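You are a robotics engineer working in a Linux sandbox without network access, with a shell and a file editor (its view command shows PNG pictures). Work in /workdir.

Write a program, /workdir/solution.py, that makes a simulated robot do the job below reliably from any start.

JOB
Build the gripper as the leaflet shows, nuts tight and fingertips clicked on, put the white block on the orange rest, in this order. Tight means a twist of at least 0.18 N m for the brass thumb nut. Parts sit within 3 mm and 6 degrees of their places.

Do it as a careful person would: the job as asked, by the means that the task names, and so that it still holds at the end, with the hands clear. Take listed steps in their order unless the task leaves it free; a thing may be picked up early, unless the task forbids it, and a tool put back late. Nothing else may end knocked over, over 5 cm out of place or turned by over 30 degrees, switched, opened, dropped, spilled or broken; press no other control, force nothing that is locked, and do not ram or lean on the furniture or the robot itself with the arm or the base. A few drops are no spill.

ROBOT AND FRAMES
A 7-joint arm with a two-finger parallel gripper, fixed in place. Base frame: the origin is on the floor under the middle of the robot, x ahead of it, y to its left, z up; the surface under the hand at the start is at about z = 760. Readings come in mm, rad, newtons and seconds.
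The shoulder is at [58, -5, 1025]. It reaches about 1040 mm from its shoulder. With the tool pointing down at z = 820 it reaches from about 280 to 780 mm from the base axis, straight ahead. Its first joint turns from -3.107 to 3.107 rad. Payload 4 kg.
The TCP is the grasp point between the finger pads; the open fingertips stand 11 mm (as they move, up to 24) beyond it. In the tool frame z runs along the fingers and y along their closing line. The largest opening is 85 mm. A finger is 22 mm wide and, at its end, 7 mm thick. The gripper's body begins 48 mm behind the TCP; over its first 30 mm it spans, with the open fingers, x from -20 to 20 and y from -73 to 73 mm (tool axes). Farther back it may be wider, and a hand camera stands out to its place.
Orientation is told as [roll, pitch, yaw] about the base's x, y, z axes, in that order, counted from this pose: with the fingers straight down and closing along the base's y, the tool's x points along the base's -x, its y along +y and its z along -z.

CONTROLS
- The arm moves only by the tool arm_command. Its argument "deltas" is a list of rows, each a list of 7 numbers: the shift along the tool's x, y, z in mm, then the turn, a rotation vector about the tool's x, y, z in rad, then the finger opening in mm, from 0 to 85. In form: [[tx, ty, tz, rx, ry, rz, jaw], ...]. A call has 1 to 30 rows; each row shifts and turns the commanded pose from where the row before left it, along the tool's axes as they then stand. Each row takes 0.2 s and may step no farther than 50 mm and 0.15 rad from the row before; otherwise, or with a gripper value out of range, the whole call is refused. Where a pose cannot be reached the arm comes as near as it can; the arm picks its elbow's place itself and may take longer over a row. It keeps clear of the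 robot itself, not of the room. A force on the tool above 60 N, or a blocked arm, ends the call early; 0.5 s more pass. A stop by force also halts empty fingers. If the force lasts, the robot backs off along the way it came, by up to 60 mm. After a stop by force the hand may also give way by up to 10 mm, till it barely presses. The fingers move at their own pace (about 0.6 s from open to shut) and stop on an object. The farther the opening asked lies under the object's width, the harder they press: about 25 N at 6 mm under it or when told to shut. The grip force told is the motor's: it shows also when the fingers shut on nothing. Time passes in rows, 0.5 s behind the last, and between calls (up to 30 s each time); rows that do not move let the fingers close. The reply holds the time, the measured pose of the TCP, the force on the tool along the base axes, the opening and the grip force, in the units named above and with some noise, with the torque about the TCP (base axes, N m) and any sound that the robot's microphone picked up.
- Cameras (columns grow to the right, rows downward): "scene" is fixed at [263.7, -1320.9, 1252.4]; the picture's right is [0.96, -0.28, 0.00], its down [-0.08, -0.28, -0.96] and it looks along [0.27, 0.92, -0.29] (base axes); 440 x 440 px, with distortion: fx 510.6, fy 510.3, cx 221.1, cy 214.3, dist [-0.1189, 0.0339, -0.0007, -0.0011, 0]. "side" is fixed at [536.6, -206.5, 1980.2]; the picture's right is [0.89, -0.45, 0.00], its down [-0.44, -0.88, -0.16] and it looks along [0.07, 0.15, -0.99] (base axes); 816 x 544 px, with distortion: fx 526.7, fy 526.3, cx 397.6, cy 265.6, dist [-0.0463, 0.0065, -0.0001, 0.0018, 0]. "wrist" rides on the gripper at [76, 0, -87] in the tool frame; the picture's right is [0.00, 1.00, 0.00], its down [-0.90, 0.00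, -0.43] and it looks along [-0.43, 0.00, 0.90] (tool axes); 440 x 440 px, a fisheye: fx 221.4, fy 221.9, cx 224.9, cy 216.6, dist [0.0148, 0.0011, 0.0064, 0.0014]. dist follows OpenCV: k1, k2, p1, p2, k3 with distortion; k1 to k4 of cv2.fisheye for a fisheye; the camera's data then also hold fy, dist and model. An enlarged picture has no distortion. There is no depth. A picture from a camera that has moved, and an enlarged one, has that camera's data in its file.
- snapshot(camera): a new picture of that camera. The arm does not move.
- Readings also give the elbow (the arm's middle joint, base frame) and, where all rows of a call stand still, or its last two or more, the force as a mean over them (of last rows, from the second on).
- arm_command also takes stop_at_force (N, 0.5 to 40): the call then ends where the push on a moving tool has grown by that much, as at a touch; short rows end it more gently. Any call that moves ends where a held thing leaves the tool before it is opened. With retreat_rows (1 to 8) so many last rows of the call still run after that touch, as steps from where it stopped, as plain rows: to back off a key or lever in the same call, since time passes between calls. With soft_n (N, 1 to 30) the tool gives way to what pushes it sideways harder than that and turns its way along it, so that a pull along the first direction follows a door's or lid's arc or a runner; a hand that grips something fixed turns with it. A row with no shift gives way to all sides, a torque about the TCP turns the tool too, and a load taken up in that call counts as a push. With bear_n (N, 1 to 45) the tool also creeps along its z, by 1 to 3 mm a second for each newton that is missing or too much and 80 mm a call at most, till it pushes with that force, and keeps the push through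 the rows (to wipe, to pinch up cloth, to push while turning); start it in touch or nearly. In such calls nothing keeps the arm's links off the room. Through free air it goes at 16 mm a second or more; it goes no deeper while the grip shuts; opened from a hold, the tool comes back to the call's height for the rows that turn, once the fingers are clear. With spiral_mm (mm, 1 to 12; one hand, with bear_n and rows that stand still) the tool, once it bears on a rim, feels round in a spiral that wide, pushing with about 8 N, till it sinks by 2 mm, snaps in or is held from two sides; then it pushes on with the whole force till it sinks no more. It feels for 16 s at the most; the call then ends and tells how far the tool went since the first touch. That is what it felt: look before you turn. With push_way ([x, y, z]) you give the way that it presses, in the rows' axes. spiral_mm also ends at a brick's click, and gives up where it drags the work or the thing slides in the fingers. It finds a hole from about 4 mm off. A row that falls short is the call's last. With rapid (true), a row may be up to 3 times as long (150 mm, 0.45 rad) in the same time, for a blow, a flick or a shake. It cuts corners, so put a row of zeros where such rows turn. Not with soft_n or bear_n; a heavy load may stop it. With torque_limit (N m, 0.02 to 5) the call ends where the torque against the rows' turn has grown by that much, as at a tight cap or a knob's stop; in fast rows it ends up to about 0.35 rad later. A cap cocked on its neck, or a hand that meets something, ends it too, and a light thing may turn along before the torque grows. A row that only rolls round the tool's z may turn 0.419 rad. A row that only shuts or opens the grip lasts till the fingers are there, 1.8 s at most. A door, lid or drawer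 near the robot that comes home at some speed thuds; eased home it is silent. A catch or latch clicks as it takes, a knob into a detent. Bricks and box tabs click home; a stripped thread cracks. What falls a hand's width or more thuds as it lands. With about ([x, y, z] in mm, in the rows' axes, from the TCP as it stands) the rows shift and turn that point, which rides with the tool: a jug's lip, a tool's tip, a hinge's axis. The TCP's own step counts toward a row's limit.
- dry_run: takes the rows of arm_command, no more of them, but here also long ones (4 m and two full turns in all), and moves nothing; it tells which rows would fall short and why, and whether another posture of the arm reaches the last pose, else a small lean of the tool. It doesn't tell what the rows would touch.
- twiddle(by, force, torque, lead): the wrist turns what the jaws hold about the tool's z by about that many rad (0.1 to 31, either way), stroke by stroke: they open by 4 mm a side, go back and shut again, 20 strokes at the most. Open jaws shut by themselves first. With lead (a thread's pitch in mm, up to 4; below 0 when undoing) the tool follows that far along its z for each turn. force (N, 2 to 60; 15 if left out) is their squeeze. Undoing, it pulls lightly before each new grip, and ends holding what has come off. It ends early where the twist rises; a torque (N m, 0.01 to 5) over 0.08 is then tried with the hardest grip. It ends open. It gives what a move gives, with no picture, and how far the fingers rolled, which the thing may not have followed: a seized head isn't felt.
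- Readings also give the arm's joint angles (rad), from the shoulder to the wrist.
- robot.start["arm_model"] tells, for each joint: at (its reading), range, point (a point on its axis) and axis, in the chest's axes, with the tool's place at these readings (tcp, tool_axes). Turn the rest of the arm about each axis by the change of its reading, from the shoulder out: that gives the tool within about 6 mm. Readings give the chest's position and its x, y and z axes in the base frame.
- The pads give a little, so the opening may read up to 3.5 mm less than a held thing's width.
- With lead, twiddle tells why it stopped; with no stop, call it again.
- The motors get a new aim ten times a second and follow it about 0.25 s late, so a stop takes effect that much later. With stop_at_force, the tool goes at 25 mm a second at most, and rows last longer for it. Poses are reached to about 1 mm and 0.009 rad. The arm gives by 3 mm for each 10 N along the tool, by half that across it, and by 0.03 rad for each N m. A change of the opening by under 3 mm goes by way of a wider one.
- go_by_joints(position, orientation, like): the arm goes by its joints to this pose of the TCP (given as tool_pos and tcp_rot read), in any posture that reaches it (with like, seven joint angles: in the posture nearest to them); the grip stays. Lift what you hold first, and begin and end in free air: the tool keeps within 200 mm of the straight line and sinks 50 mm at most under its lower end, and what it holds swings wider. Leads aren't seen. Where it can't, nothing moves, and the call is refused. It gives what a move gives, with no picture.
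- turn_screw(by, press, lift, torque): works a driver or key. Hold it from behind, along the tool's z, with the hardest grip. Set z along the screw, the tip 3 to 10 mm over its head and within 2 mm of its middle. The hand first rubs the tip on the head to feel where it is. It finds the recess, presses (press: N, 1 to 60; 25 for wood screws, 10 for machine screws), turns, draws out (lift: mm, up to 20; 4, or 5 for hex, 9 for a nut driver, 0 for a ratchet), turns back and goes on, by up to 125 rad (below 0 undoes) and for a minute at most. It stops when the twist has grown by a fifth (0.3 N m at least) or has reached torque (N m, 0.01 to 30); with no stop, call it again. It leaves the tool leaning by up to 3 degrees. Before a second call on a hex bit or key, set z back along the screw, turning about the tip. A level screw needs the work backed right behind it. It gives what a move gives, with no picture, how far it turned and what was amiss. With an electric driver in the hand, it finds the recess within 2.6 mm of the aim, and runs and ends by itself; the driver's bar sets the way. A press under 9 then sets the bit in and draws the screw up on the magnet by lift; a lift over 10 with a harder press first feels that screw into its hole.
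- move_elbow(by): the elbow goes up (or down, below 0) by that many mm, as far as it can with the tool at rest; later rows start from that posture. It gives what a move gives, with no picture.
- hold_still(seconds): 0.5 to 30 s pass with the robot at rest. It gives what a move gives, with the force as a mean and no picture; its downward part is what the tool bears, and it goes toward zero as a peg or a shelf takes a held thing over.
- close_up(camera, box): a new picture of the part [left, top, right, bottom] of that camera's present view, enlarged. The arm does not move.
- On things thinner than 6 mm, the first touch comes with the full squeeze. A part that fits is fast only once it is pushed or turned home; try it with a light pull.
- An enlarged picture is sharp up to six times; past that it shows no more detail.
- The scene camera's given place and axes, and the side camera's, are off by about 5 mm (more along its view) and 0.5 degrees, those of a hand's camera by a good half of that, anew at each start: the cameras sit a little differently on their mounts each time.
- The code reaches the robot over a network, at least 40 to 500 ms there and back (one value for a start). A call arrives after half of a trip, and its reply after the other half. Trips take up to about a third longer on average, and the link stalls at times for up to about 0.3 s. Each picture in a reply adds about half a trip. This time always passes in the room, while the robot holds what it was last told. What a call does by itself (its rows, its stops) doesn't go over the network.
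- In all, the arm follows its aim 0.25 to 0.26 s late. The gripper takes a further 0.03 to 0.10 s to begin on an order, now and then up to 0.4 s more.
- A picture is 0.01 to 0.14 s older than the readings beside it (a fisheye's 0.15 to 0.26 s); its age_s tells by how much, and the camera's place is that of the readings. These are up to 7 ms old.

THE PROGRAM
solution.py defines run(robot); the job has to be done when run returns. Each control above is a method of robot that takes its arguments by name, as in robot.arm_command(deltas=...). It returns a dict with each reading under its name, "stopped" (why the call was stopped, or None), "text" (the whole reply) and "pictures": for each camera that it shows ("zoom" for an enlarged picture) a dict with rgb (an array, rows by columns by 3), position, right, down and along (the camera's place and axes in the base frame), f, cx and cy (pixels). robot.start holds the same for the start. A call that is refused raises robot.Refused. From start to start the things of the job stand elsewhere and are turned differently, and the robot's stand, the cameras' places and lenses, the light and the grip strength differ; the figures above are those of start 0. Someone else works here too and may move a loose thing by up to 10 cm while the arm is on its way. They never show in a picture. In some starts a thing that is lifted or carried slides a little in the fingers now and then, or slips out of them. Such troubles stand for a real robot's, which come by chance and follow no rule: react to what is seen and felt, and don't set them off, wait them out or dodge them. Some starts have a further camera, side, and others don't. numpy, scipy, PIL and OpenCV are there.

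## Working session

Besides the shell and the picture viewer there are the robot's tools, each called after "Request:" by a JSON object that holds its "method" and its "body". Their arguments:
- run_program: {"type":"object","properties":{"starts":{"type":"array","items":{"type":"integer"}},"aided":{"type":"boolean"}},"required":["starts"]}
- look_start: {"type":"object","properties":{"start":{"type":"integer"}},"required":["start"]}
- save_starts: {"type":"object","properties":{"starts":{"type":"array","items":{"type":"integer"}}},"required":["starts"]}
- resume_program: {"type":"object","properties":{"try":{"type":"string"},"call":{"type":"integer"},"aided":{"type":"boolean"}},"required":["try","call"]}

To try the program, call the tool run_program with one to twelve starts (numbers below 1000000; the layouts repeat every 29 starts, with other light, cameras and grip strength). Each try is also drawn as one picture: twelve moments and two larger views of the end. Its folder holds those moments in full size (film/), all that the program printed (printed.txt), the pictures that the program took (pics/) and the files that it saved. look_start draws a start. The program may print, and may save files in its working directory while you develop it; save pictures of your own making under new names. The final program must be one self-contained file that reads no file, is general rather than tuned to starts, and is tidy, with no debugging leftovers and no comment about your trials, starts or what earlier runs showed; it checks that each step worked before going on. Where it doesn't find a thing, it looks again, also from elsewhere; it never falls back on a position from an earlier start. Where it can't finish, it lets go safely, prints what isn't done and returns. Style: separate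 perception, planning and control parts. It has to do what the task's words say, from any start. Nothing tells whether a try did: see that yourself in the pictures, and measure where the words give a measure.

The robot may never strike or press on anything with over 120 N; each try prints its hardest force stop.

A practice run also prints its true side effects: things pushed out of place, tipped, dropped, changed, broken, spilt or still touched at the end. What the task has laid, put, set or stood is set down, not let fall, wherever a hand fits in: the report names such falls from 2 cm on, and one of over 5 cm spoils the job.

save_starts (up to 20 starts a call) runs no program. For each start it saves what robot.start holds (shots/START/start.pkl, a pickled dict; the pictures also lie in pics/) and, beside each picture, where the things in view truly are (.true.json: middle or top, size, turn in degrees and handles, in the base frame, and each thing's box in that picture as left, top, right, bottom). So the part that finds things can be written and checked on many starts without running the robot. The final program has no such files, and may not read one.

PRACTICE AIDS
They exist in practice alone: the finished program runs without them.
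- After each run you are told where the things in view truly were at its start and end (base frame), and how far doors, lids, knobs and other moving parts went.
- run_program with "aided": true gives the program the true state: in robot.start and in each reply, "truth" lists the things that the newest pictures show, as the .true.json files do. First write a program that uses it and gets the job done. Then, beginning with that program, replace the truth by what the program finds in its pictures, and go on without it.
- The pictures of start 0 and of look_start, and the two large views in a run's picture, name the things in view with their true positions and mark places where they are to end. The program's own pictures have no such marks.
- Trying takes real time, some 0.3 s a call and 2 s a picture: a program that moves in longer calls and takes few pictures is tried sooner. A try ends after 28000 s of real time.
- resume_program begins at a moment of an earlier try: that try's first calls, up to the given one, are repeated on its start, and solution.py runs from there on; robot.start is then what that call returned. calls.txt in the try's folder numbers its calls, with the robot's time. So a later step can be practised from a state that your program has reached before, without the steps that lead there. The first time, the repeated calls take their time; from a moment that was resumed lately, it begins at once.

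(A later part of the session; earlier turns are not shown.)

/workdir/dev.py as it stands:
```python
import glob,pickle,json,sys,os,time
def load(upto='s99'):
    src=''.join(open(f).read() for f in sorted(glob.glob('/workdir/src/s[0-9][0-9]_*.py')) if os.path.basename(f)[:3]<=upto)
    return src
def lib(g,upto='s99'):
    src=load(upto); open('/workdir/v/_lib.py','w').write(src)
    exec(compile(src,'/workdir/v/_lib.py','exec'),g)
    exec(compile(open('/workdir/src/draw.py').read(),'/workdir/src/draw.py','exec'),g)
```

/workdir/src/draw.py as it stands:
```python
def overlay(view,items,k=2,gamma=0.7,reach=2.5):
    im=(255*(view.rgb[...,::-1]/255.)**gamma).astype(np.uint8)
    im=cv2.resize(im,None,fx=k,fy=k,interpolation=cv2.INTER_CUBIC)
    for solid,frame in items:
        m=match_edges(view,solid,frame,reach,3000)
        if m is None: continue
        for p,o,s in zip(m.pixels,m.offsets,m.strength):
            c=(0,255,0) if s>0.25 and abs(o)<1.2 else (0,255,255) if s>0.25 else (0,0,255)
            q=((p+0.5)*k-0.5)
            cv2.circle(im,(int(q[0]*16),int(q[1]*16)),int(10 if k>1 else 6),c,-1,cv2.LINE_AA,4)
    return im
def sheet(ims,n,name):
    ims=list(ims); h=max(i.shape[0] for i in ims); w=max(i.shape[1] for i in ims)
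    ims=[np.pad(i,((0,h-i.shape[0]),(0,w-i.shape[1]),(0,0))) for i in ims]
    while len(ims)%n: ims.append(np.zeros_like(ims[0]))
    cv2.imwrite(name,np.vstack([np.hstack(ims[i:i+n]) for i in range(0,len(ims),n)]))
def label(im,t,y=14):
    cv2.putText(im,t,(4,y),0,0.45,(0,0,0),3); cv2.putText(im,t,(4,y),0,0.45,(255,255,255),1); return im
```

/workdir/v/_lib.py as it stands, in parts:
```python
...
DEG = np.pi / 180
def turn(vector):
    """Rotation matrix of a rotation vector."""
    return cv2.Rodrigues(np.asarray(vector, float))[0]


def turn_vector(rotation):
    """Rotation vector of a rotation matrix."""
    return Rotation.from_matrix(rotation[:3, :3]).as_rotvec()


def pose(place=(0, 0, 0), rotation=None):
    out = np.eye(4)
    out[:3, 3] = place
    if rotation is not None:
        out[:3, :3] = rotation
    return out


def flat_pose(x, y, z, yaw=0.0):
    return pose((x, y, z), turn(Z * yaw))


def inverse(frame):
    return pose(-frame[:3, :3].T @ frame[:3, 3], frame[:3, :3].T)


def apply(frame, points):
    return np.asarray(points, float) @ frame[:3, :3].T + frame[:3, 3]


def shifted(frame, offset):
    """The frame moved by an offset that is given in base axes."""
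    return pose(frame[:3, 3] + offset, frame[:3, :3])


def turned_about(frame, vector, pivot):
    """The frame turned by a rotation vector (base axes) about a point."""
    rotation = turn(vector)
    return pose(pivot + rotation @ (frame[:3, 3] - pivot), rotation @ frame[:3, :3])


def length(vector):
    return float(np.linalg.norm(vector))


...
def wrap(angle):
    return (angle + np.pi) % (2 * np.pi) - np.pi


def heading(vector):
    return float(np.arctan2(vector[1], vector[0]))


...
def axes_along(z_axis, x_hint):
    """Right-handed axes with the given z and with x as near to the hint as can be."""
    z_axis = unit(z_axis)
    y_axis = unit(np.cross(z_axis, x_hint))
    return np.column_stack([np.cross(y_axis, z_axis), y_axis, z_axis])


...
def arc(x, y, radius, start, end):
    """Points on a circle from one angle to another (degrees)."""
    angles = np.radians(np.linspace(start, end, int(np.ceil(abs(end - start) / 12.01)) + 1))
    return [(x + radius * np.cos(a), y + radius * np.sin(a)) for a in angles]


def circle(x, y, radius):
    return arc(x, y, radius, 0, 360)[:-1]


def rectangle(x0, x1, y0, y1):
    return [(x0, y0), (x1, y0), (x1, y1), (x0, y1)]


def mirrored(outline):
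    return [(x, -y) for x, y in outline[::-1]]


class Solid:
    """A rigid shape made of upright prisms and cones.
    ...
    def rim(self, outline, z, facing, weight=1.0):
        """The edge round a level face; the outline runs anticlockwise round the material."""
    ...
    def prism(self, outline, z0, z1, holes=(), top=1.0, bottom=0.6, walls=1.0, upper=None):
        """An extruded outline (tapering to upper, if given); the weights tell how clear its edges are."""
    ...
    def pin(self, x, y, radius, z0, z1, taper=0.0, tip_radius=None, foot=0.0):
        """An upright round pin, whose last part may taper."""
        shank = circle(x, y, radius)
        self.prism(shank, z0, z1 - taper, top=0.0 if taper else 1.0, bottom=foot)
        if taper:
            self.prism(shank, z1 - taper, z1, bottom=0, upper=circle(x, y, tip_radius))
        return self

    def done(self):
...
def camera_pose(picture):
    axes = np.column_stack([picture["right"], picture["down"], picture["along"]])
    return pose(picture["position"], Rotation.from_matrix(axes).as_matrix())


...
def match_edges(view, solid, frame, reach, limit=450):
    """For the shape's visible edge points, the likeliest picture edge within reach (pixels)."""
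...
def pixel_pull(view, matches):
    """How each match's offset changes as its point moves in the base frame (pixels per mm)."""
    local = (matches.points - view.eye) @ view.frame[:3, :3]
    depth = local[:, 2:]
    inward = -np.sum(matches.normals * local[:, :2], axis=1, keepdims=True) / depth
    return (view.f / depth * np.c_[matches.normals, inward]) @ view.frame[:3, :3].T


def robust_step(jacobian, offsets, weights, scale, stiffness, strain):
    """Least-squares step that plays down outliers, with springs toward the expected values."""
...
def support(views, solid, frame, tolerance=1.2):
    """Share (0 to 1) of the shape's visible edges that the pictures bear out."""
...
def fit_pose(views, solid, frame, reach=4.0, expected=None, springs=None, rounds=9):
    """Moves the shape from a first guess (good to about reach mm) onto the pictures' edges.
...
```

View /workdir/v/a.png

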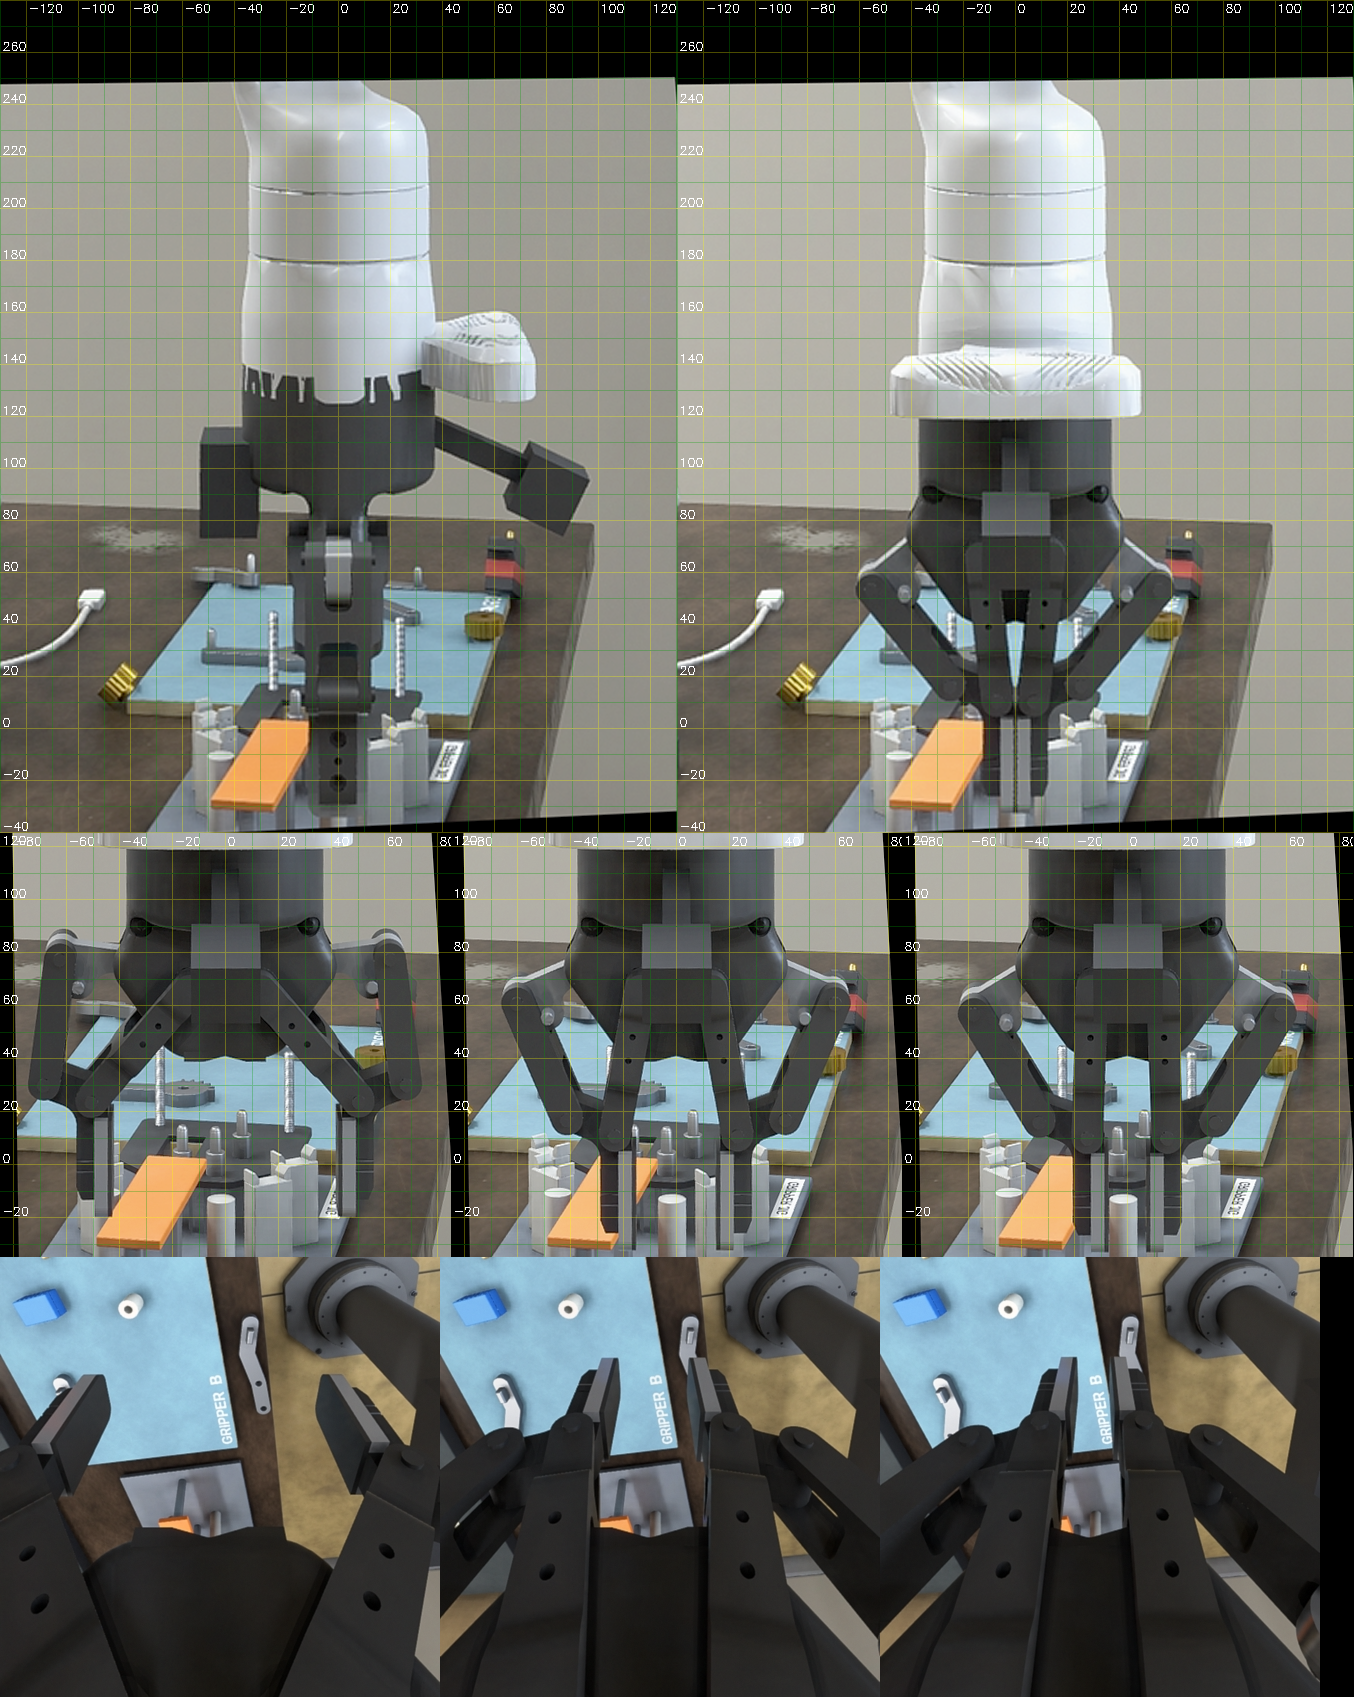

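```bash
cd /workdir
cat > src/s15_shapes.py <<'EOF'

ARM_LENGTH, ARM_ANGLE = 55.0, 40 * DEG
GEAR_AXIS, LINK_AXIS, STUD, TAB = (-73.0, 18.0), (-41.0, 9.0), (-121.0, 37.0), (57.0, 29.0)
PLATE_Z, ARM_Z, FINGER_Z, DECK_Z, STUD_TOP = 40.0, 52.0, 60.0, 68.0, 85.0
REST_MIDDLE, REST_SIZE = np.array([82.0, 0.0, DECK_Z]), (122.0, 30.8)


def jig_shape():
    """The empty jig: origin under its middle, x toward the orange rest."""
    jig = Solid(spacing=2.5, voxel=1.0)
    jig.prism(rectangle(-144.8, 145.2, -75, 75), 0, 8, top=0.5, bottom=0, walls=0)
    jig.rim(rectangle(-138.5, -72, -71.7, -60.3), 8, 1)
    half = [(-29, 18.2), (-58.5, 49)] + arc(-128, 44, 5, 90, 180)
    jig.prism(half + mirrored(half), PLATE_Z - 3, PLATE_Z, [rectangle(-103.8, -62.2, 7.35, 28.65)], walls=0)
    jig.prism(rectangle(21.2, 143, -15.4, 15.4), DECK_Z - 4, DECK_Z, top=0.7)
    for side in (1, -1):
        jig.pin(STUD[0], side * STUD[1], 3, PLATE_Z, STUD_TOP, 1.2, 2.0)
        jig.pin(TAB[0], side * TAB[1], 7, 8, FINGER_Z)
        for x, y in (GEAR_AXIS, LINK_AXIS):
            if (x, y * side) != GEAR_AXIS:
                jig.pin(x, side * y, 5.1, PLATE_Z, ARM_Z).pin(x, side * y, 3, ARM_Z, 65, 3, 1.6)
            along_arm = flat_pose(x, side * y, 0, side * ARM_ANGLE)

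            def across(y0, y1):
                corners = np.c_[rectangle(49.6, 60, *sorted((y0, y1))), np.zeros(4)]
                return [tuple(corner[:2]) for corner in apply(along_arm, corners)]

            jig.prism(across(-11.2, 11.2), 8, ARM_Z, top=0.4, bottom=0.4, walls=0.6)
            for ear in (1, -1):
                jig.prism(across(ear * 6.5, ear * 11.2), ARM_Z, 58.2, top=0.3, bottom=0, walls=0,
                          upper=across(ear * 10.8, ear * 11.6))
    return jig.done()


def servo_shape():
    servo = Solid().prism(rectangle(-30, 10, -10, 10), 0, 36, bottom=1)
    servo.prism(rectangle(-37, -30, -9, 9), 26, 28.5).prism(rectangle(10, 17, -9, 9), 26, 28.5)
    return servo.pin(0, 0, 5.6, 36, 38).pin(0, 0, 3, 38, 46, 2, 1.6).done()


def gear_arm_shape(teeth):
    root = 15.4
    angle = neck = np.degrees(np.arcsin(6.5 / root))
    outline = arc(ARM_LENGTH, 0, 6.5, -90, 90)
    for tooth in teeth:
        flank = [(15.34, -1.4, 0), (17.8, -1.07, 0), (19.73, -0.43, 0), (19.73, 0.43, 0), (17.8, 1.07, 0)]
        outline += arc(0, 0, root, angle, tooth - 5.2)[:-1]
        outline += [tuple(corner[:2]) for corner in apply(flat_pose(0, 0, 0, tooth * DEG), flank)]
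        angle = tooth + 5.2
    outline += arc(0, 0, root, angle, 360 - neck)
    arm = Solid().prism(outline, 0, 8, [circle(0, 0, 3.35)], bottom=0.5, walls=0.4)
    return arm.pin(ARM_LENGTH, 0, 3, 8, 21, 3, 1.6).done()


def link_shape():
    link = Solid().prism(arc(ARM_LENGTH, 0, 6.5, -90, 90) + arc(0, 0, 6.5, 90, 270), 0, 8, [circle(0, 0, 3.45)])
    return link.pin(ARM_LENGTH, 0, 3, 8, 21, 3, 1.6).done()


def finger_shape(side):
    outline = (arc(0, 0, 7.5, 74.3, 254.3) + [(29, -16), (64, -31.85)]
               + arc(97.7, -24.35, 7.5, -90, 90) + [(67.4, -16.85), (34.2, -1.7)])
    finger = Solid().prism(outline if side > 0 else mirrored(outline), 0, 7.8,
                           [circle(0, 0, 3.55), circle(32, -9 * side, 3.55)])
    y = -24.35 * side
    tab = rectangle(80.8, 94.9, y - 2.8, y + 2.8)
    finger.prism(tab, 7.8, 15, top=0.5, bottom=0)
    return finger.prism(tab, 15, 16.8, bottom=0, walls=0, upper=rectangle(82, 93.7, y - 2.1, y + 2.1)).done()


def spacer_shape():
    return Solid(spacing=1.0).prism(circle(0, 0, 8), 0.2, 19.8, [circle(0, 0, 3.45)], bottom=1).done()


def cover_shape():
    half = arc(34.9, 12.7, 5, 0, 76) + [(3, 26), (-37.5, 26)] + arc(-48, 37, 10.5, 0, 180)
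    holes = [circle(x, y * side, radius) for side in (1, -1)
             for x, y, radius in ((-48, 37, 3.5), (0, 18, 3.8), (32, 9, 3.8))]
    return Solid(spacing=2.0).prism(half + mirrored(half), 0.1, 7.9, holes, bottom=1).done()


def nut_shape():
    return Solid(spacing=1.0).prism(circle(0, 0, 12.75), 0, 14.6, [circle(0, 0, 3.35)], bottom=1).done()


def fingertip_shape():
    tip = Solid(spacing=1.0).prism(rectangle(-14.95, 14.95, -10.9, 10.9), 0.1, 16.8, bottom=1)
    return tip.rim(rectangle(-7.5, 7.5, -3.2, 3.2)[::-1], 0.1, -1).done()


def block_shape():
    return Solid(spacing=2.5).prism(rectangle(-58.5, 58.5, -12, 12), 0, 16).done()


def slab_shape(length_x, length_y, height):
    """A board or box that lies on the table."""
    outline = rectangle(-length_x / 2, length_x / 2, -length_y / 2, length_y / 2)
    return Solid(spacing=5.0, voxel=2.0).prism(outline, 0, height, bottom=0, walls=0).done()


JIG = jig_shape()


# The robot's own hand

WRIST_LENGTH, UPPER_ARM, FOREARM = 309.5, 421.0, 314.0
CAMERA_IN_TOOL = pose((76.2, 0, -85.5), axes_along((-0.43, 0, 0.903), Y))
DOWN = np.diag([-1.0, 1.0, -1.0])
PAD_WIDTH, PAD_LENGTH, WIDEST = 22.0, 37.5, 85.0


def tip_reach(opening):
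    """How far the fingertips stand beyond the TCP."""
    return np.sqrt(57.15 ** 2 - (opening / 2 - 5.5) ** 2) - 32.95


def hand_boxes(opening, closed_to=None):
    """The hand as boxes (low corner, high corner) in the tool frame; the first two are the pads.

    With closed_to, the pads' boxes reach as far down as the pads come on their way to that width.
    """
    half, tip = opening / 2, tip_reach(opening)
    lowest = tip if closed_to is None else max(tip, tip_reach(closed_to))
    one_side = [((-11, half, tip - PAD_LENGTH), (11, half + 7, lowest)),
                ((-11, half + 7, tip - PAD_LENGTH), (11, half + 13, tip - 6)),
                ((-14, half, tip - 55), (14, half + 30, tip - PAD_LENGTH)),
                ((-20, min(half, 12), -95), (20, max(63, half + 32), tip - 55))]
    boxes = []
    for (x0, y0, z0), (x1, y1, z1) in one_side:
        boxes += [((x0, y0, z0), (x1, y1, z1)), ((x0, -y1, z0), (x1, -y0, z1))]
    boxes += [((-20, -40, -97), (20, 40, -48)), ((-40, -40, -WRIST_LENGTH - 45), (40, 40, -97)),
              ((40, -15, -122), (98, 15, -80)), ((35, -49, -166), (78, 49, -126)), ((-55, -18, -124), (-30, 18, -79))]
    return np.array(boxes, float)


@lru_cache(maxsize=None)
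def hand_shape(opening):
    """What of the hand can stand in the hand camera's way (opening in whole mm)."""
    hand = Solid(spacing=50.0, voxel=1.0)
    for low, high in hand_boxes(opening)[:9] + [[-1.5], [1.5]]:
        hand.prism(rectangle(low[0], high[0], low[1], high[1]), max(low[2], -70), high[2], walls=0)
    return hand.done()

EOF
cat > src/s25_bench.py <<'EOF'

# ======================================================================================
# Perception: the jig and the camera's mount
# ======================================================================================

def lens_pixels(picture, points):
    """Where points show in a whole (distorted) picture."""
    local = apply(inverse(camera_pose(picture)), np.atleast_2d(points))
    dist, off_axis = np.asarray(picture["dist"], float), np.maximum(np.hypot(local[:, 0], local[:, 1]), 1e-9)
    if picture["model"] == "fisheye":
        angle = np.arctan2(off_axis, local[:, 2])
        spread = angle * np.polyval(np.r_[dist[::-1], 1], angle ** 2)
    else:
        slope = off_axis / np.maximum(local[:, 2], 1e-3)
        spread = slope * np.polyval([dist[4], dist[1], dist[0], 1], np.minimum(slope ** 2, 2.0))
    scale = np.array([picture["f"], picture["fy"]]) * (spread / off_axis)[:, None]
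    return np.array([picture["cx"], picture["cy"]]) + scale * local[:, :2]


class Chart:
    """A level, rectangular piece of the room, divided into square cells."""

    def __init__(self, frame, half_x, half_y, cell):
        self.frame, self.half, self.cell = frame, np.array([half_x, half_y], float), cell
        columns, rows = np.meshgrid(*(np.arange(int(2 * half / cell) + 1) for half in self.half))
        self.points = self.places(np.dstack([columns, rows]))

    def places(self, cells):
        flat = np.asarray(cells, float) * self.cell - self.half
        return apply(self.frame, np.concatenate([flat, np.zeros_like(flat[..., :1])], axis=-1))

    def cells(self, points):
        return (apply(inverse(self.frame), points)[..., :2] + self.half) / self.cell

    def from_whole_picture(self, picture):
        pixels = lens_pixels(picture, self.points.reshape(-1, 3)).reshape(*self.points.shape[:2], 2)
        pixels = np.clip(pixels, -10, 5000).astype(np.float32)
        return cv2.remap(np.ascontiguousarray(picture["rgb"]), pixels[..., 0], pixels[..., 1], cv2.INTER_LINEAR)

    def rectangles(self, mask):
        """The mask's patches as (frame with x along the longer side, length, width, fill)."""
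        found = []
        for contour in cv2.findContours(mask.astype(np.uint8), cv2.RETR_EXTERNAL, cv2.CHAIN_APPROX_SIMPLE)[0]:
            if len(contour) < 4:
                continue
            corners = self.places(cv2.boxPoints(cv2.minAreaRect(contour)))
            sides = sorted([corners[1] - corners[0], corners[2] - corners[1]], key=length)
            fill = cv2.contourArea(contour) * self.cell ** 2 / max(length(sides[0]) * length(sides[1]), 1.0)
            found.append((flat_pose(*corners.mean(0), heading(sides[1])),
                          length(sides[1]) + self.cell, length(sides[0]) + self.cell, fill))
        return found


def hue_saturation_value(rgb):
    """Hue in degrees, saturation and value from 0 to 1."""
    return cv2.split(cv2.cvtColor(rgb.astype(np.float32) / 255, cv2.COLOR_RGB2HSV))


def orange_rests(picture, table_z):
    """Where a whole picture shows something like the orange rest: (misfit, frame), best first."""
    chart = Chart(flat_pose(300, 0, table_z + DECK_Z), 550, 850, 2.0)
    hue, saturation, value = hue_saturation_value(chart.from_whole_picture(picture))
    orange = (hue > 10) & (hue < 40) & (saturation > 0.55) & (value > 0.45)
    found = []
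    for frame, long_side, short_side, fill in chart.rectangles(orange):
        misfit = abs(long_side - REST_SIZE[0]) / 20 + abs(short_side - REST_SIZE[1]) / 14 + max(0, 0.8 - fill) * 5
        if misfit < 2:
            found.append((misfit, frame))
    return sorted(found, key=lambda entry: entry[0])


def level_springs(hold_height):
    """Springs for fit_pose that keep a thing level, and maybe at its height."""
    return np.diag([0, 0, 1e5 if hold_height else 0, 1e9, 1e9, 0])


def fit_jig_roughly(views, rest):
    """The jig's pose and its support, from where the orange rest seems to be."""
    fits = []
    for yaw in (0, np.pi):
        guess = rest @ flat_pose(0, 0, 0, yaw) @ pose(-REST_MIDDLE)
        for offset in ((0, 0, 0), (12, 0, 0), (-12, 0, 0), (0, 12, 0), (0, -12, 0)):
            frame = fit_pose(views, JIG, guess @ pose(offset), 12, springs=level_springs(False), rounds=12)
            fits.append((support(views, JIG, frame), frame))
            if fits[-1][0] > 0.45:
                return fits[-1]
    return max(fits, key=lambda fit: fit[0])


def calibrate(views, jig, hold_height):
    """Fits the camera's true seat on the hand, and the jig's pose, to pictures from several sides."""
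    mount = inverse(views[0].told) @ views[0].frame
    springs = np.diag(np.r_[np.diag(level_springs(hold_height)), [2.0] * 3, [5e5] * 3])
    for reach in (14, 12, 10, 8, 6, 5, 4, 3, 2.5, 2, 2, 2):
        rows, offsets, weights = [], [], []
        for view in views:
            view.frame = view.told @ mount
            matches = match_edges(view, JIG, jig, reach, limit=1200)
            if matches is None:
                continue
            pull = pixel_pull(view, matches)
            camera_pull, local = pull @ view.frame[:3, :3], apply(inverse(view.frame), matches.points)
            rows.append(np.c_[pull, np.cross(matches.points - jig[:3, 3], pull),
                              -camera_pull, -np.cross(local, camera_pull)])
            offsets.append(matches.offsets)
            weights.append(matches.weights * matches.strength ** 2)
        strain = np.r_[np.zeros(6), mount[:3, 3], turn_vector(mount)]
        step = robust_step(np.vstack(rows), np.concatenate(offsets), np.concatenate(weights),
                           0.6 * reach, springs, strain)
        jig = shifted(turned_about(jig, step[3:6], jig[:3, 3]), step[:3])
        mount = mount @ pose(step[6:9], turn(step[9:]))
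    for view in views:
        view.frame = view.told @ mount
    return mount, jig

EOF
cat > v/t1.py <<'EOF'
import sys; sys.path.insert(0,'/workdir')
import dev; from dev import *; dev.lib(globals(),'s25')
for s in range(29):
    st=pickle.load(open(f'shots/{s}/start.pkl','rb')); J=json.load(open(f'shots/{s}/pics/000_side.true.json'))['things'][0]
    F=flat_pose(*J['centre'][:2],760,J['yaw']*DEG); c=apply(F,REST_MIDDLE)
    o=[]
    for cam,p in st['pictures'].items():
        o.append(cam+str([(round(m,1),round(length(f[:3,3]-c)),round(float(wrap(2*(heading(f[:,0])-J['yaw']*DEG))/2/DEG))) for m,f in orange_rests(p,760)]))
    tool=pose(st['tool_pos'],Rotation.from_euler('xyz',st['tcp_rot']).as_matrix()@DOWN); m=inverse(CAMERA_IN_TOOL)@inverse(tool)@camera_pose(st['pictures']['wrist'])
    print(s,*o,m[:3,3].round(1),(turn_vector(m)*1000).round(1),st['joint angles'][6])
EOF
time python3 v/t1.py
```

```text
0 scene[(0.5, 25, -1)] wrist[(0.3, 14, -1)] side[(0.4, 3, -1)] [-0.2  0.3  0.3] [ 0.9 -1.8  2.7] -2.396
1 scene[] wrist[(0.2, 3, 0)] side[(1.7, 16, 0)] [-0.2 -0.6 -0.2] [ 0.1 -1.7  1.3] -2.751
2 scene[(0.7, 16, -1)] wrist[(0.2, 1, 1)] side[(0.2, 7, 0)] [-0.6  0.1 -0. ] [-2.1  0.5 -0.7] 2.271
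3 scene[(0.9, 12, 1)] wrist[(0.2, 4, 0)] side[(0.1, 7, 0)] [-0.5  0.4  0.4] [-0.8 -0.4 -1.8] 2.428
4 scene[(1.6, 15, 3)] wrist[(0.4, 4, -1)] side[(0.1, 4, 1)] [-0.3  0.2  0.7] [-0.4 -0.   0.3] 2.443
5 scene[(0.8, 23, -1)] wrist[(0.4, 3, 1)] side[(0.4, 5, 1)] [-0.5 -0.6 -0.2] [0.9 1.3 0.2] -2.445
6 scene[(0.2, 19, 2)] wrist[] side[] [ 0.6 -0.6  0.5] [-0.6  1.9 -0.7] 2.489
7 scene[(0.8, 35, 0)] wrist[(0.4, 8, 0)] side[(0.2, 3, 0)] [-0.2  0.1  0.3] [-0.3  0.5  0.6] 2.344
8 scene[(1.1, 8, 1)] wrist[(1.7, 7, 5)] side[(0.4, 0, 1)] [-0.4  0.1  0.2] [0.8 0.5 0.3] 2.642
9 scene[(1.6, 29, 0)] wrist[(0.4, 4, 0)] side[(0.2, 3, 0)] [ 0.6 -0.2  0.7] [-0.7  0.5 -0.1] 2.182
10 scene[(0.4, 37, 1)] wrist[(0.9, 11, 3)] side[(0.2, 6, -1)] [-0.4  0.3  0.7] [-1.1  1.6 -0.5] 2.351
11 scene[(1.5, 6, 0)] wrist[] side[(0.4, 3, 2)] [-0.1 -0.9 -0.1] [-1.8 -0.2 -1.2] 2.585
12 scene[(1.1, 21, 1)] wrist[(0.3, 7, -2)] side[(0.6, 9, 0)] [ 0.2 -0.6 -0.1] [ 0.2  0.3 -0.9] -2.656
13 scene[(0.8, 20, 3)] wrist[(0.3, 4, 0)] side[(0.1, 12, 0)] [0.5 0.  0.7] [-0.4 -0.1  0.1] -2.527
14 scene[(1.1, 13, 0)] wrist[(0.2, 9, 0)] side[(0.1, 10, 1)] [ 0.4 -0.7  0.5] [-0.9  0.1 -1.1] -2.641
15 scene[] wrist[(0.4, 8, 0)] side[(0.2, 4, 0)] [ 0.2  0.  -0.1] [ 0.   1.1 -1. ] 2.485
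16 scene[(0.5, 4, 1)] wrist[(0.2, 2, -1)] side[] [-0.4  0.3  0.1] [ 1.7  0.1 -0.1] 2.459
17 scene[(1.7, 6, 0)] wrist[] side[] [ 0.5 -0.6  0.1] [0.6 0.3 0.6] 2.506
18 scene[(0.4, 29, 2)] wrist[(0.6, 1, 2)] side[(0.1, 11, 0)] [-0.1 -0.5 -0.4] [-2.6  0.6 -1.3] 2.346
19 scene[(1.1, 25, 2)] wrist[(0.2, 5, 2)] side[(0.3, 5, 2)] [-0.3  0.2  0.5] [-0.4 -1.  -0.6] 2.541
20 scene[(1.5, 10, 1)] wrist[(0.5, 5, 1)] side[(0.2, 0, 1)] [-0.4 -0.6  0.3] [-0.8  0.6  1.6] 2.653
21 scene[] wrist[] side[(0.5, 5, 0)] [-0.1  0.3  0.5] [ 0.3 -2.2  1.4] 2.328
22 scene[(1.5, 14, 1)] wrist[(0.7, 5, -1)] side[(0.3, 5, 1)] [-0.4 -0.7  0. ] [-0.2 -0.4  0.2] 1.826
23 scene[(1.2, 13, 0)] wrist[] side[] [ 0.6 -0.7 -0.2] [-0.5 -0.4  0.7] -2.557
24 scene[(1.4, 6, -1)] wrist[] side[(0.1, 2, 0)] [-0.7  0.1  0.7] [ 0.8  0.2 -0.8] 2.0
25 scene[(1.5, 15, 5)] wrist[] side[(0.6, 3, 0)] [-0.1 -0.5  0.2] [-0.  -0.6  1.9] 2.628
26 scene[(1.5, 18, -2)] wrist[] side[(0.4, 7, 1)] [-0.4  0.1  0.4] [-1.7  0.6  1.8] 2.391
27 scene[(1.4, 14, 1)] wrist[(1.7, 7, 1)] side[(0.2, 7, 1)] [-0.3  0.6 -0.1] [-0.3 -0.1  1.7] 1.974
28 scene[] wrist[(0.6, 3, -2)] side[(0.2, 8, 0)] [ 0.2 -0.3 -0.3] [-2.4  0.9  0.3] 2.407
real	0m11.595s
user	0m19.057s
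sys	0m1.558s
```

```bash
cd /workdir && ls -la && cat dev.py && wc -l src/*
```

```text
total 48
drwxr-xr-x  8 agent agent 4096 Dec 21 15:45 .
drwxr-xr-x 22 root  root  4096 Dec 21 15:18 ..
-rw-r--r--  1 agent agent  423 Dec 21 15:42 dev.py
drwxr-xr-x  2 agent agent 4096 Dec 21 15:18 pics
drwxr-xr-x  8 agent agent 4096 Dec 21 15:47 runs
drwxr-xr-x 31 agent agent 4096 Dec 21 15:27 shots
-rw-r--r--  1 agent agent 5969 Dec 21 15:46 solution.py
drwxr-xr-x  2 agent agent 4096 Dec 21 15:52 src
drwxr-xr-x  3 agent agent 4096 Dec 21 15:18 start0
drwxr-xr-x  2 agent agent 4096 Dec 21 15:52 v
import glob,pickle,json,sys,os,time
def load(upto='s99'):
    src=''.join(open(f).read() for f in sorted(glob.glob('/workdir/src/s[0-9][0-9]_*.py')) if os.path.basename(f)[:3]<=upto)
    return src
def lib(g,upto='s99'):
    src=load(upto); open('/workdir/v/_lib.py','w').write(src)
    exec(compile(src,'/workdir/v/_lib.py','exec'),g)
    exec(compile(open('/workdir/src/draw.py').read(),'/workdir/src/draw.py','exec'),g)
   83 src/base.py
   18 src/draw.py
   98 src/s00_head.py
  140 src/s10_solid.py
  143 src/s15_shapes.py
  157 src/s20_view.py
  115 src/s25_bench.py
  754 total
```

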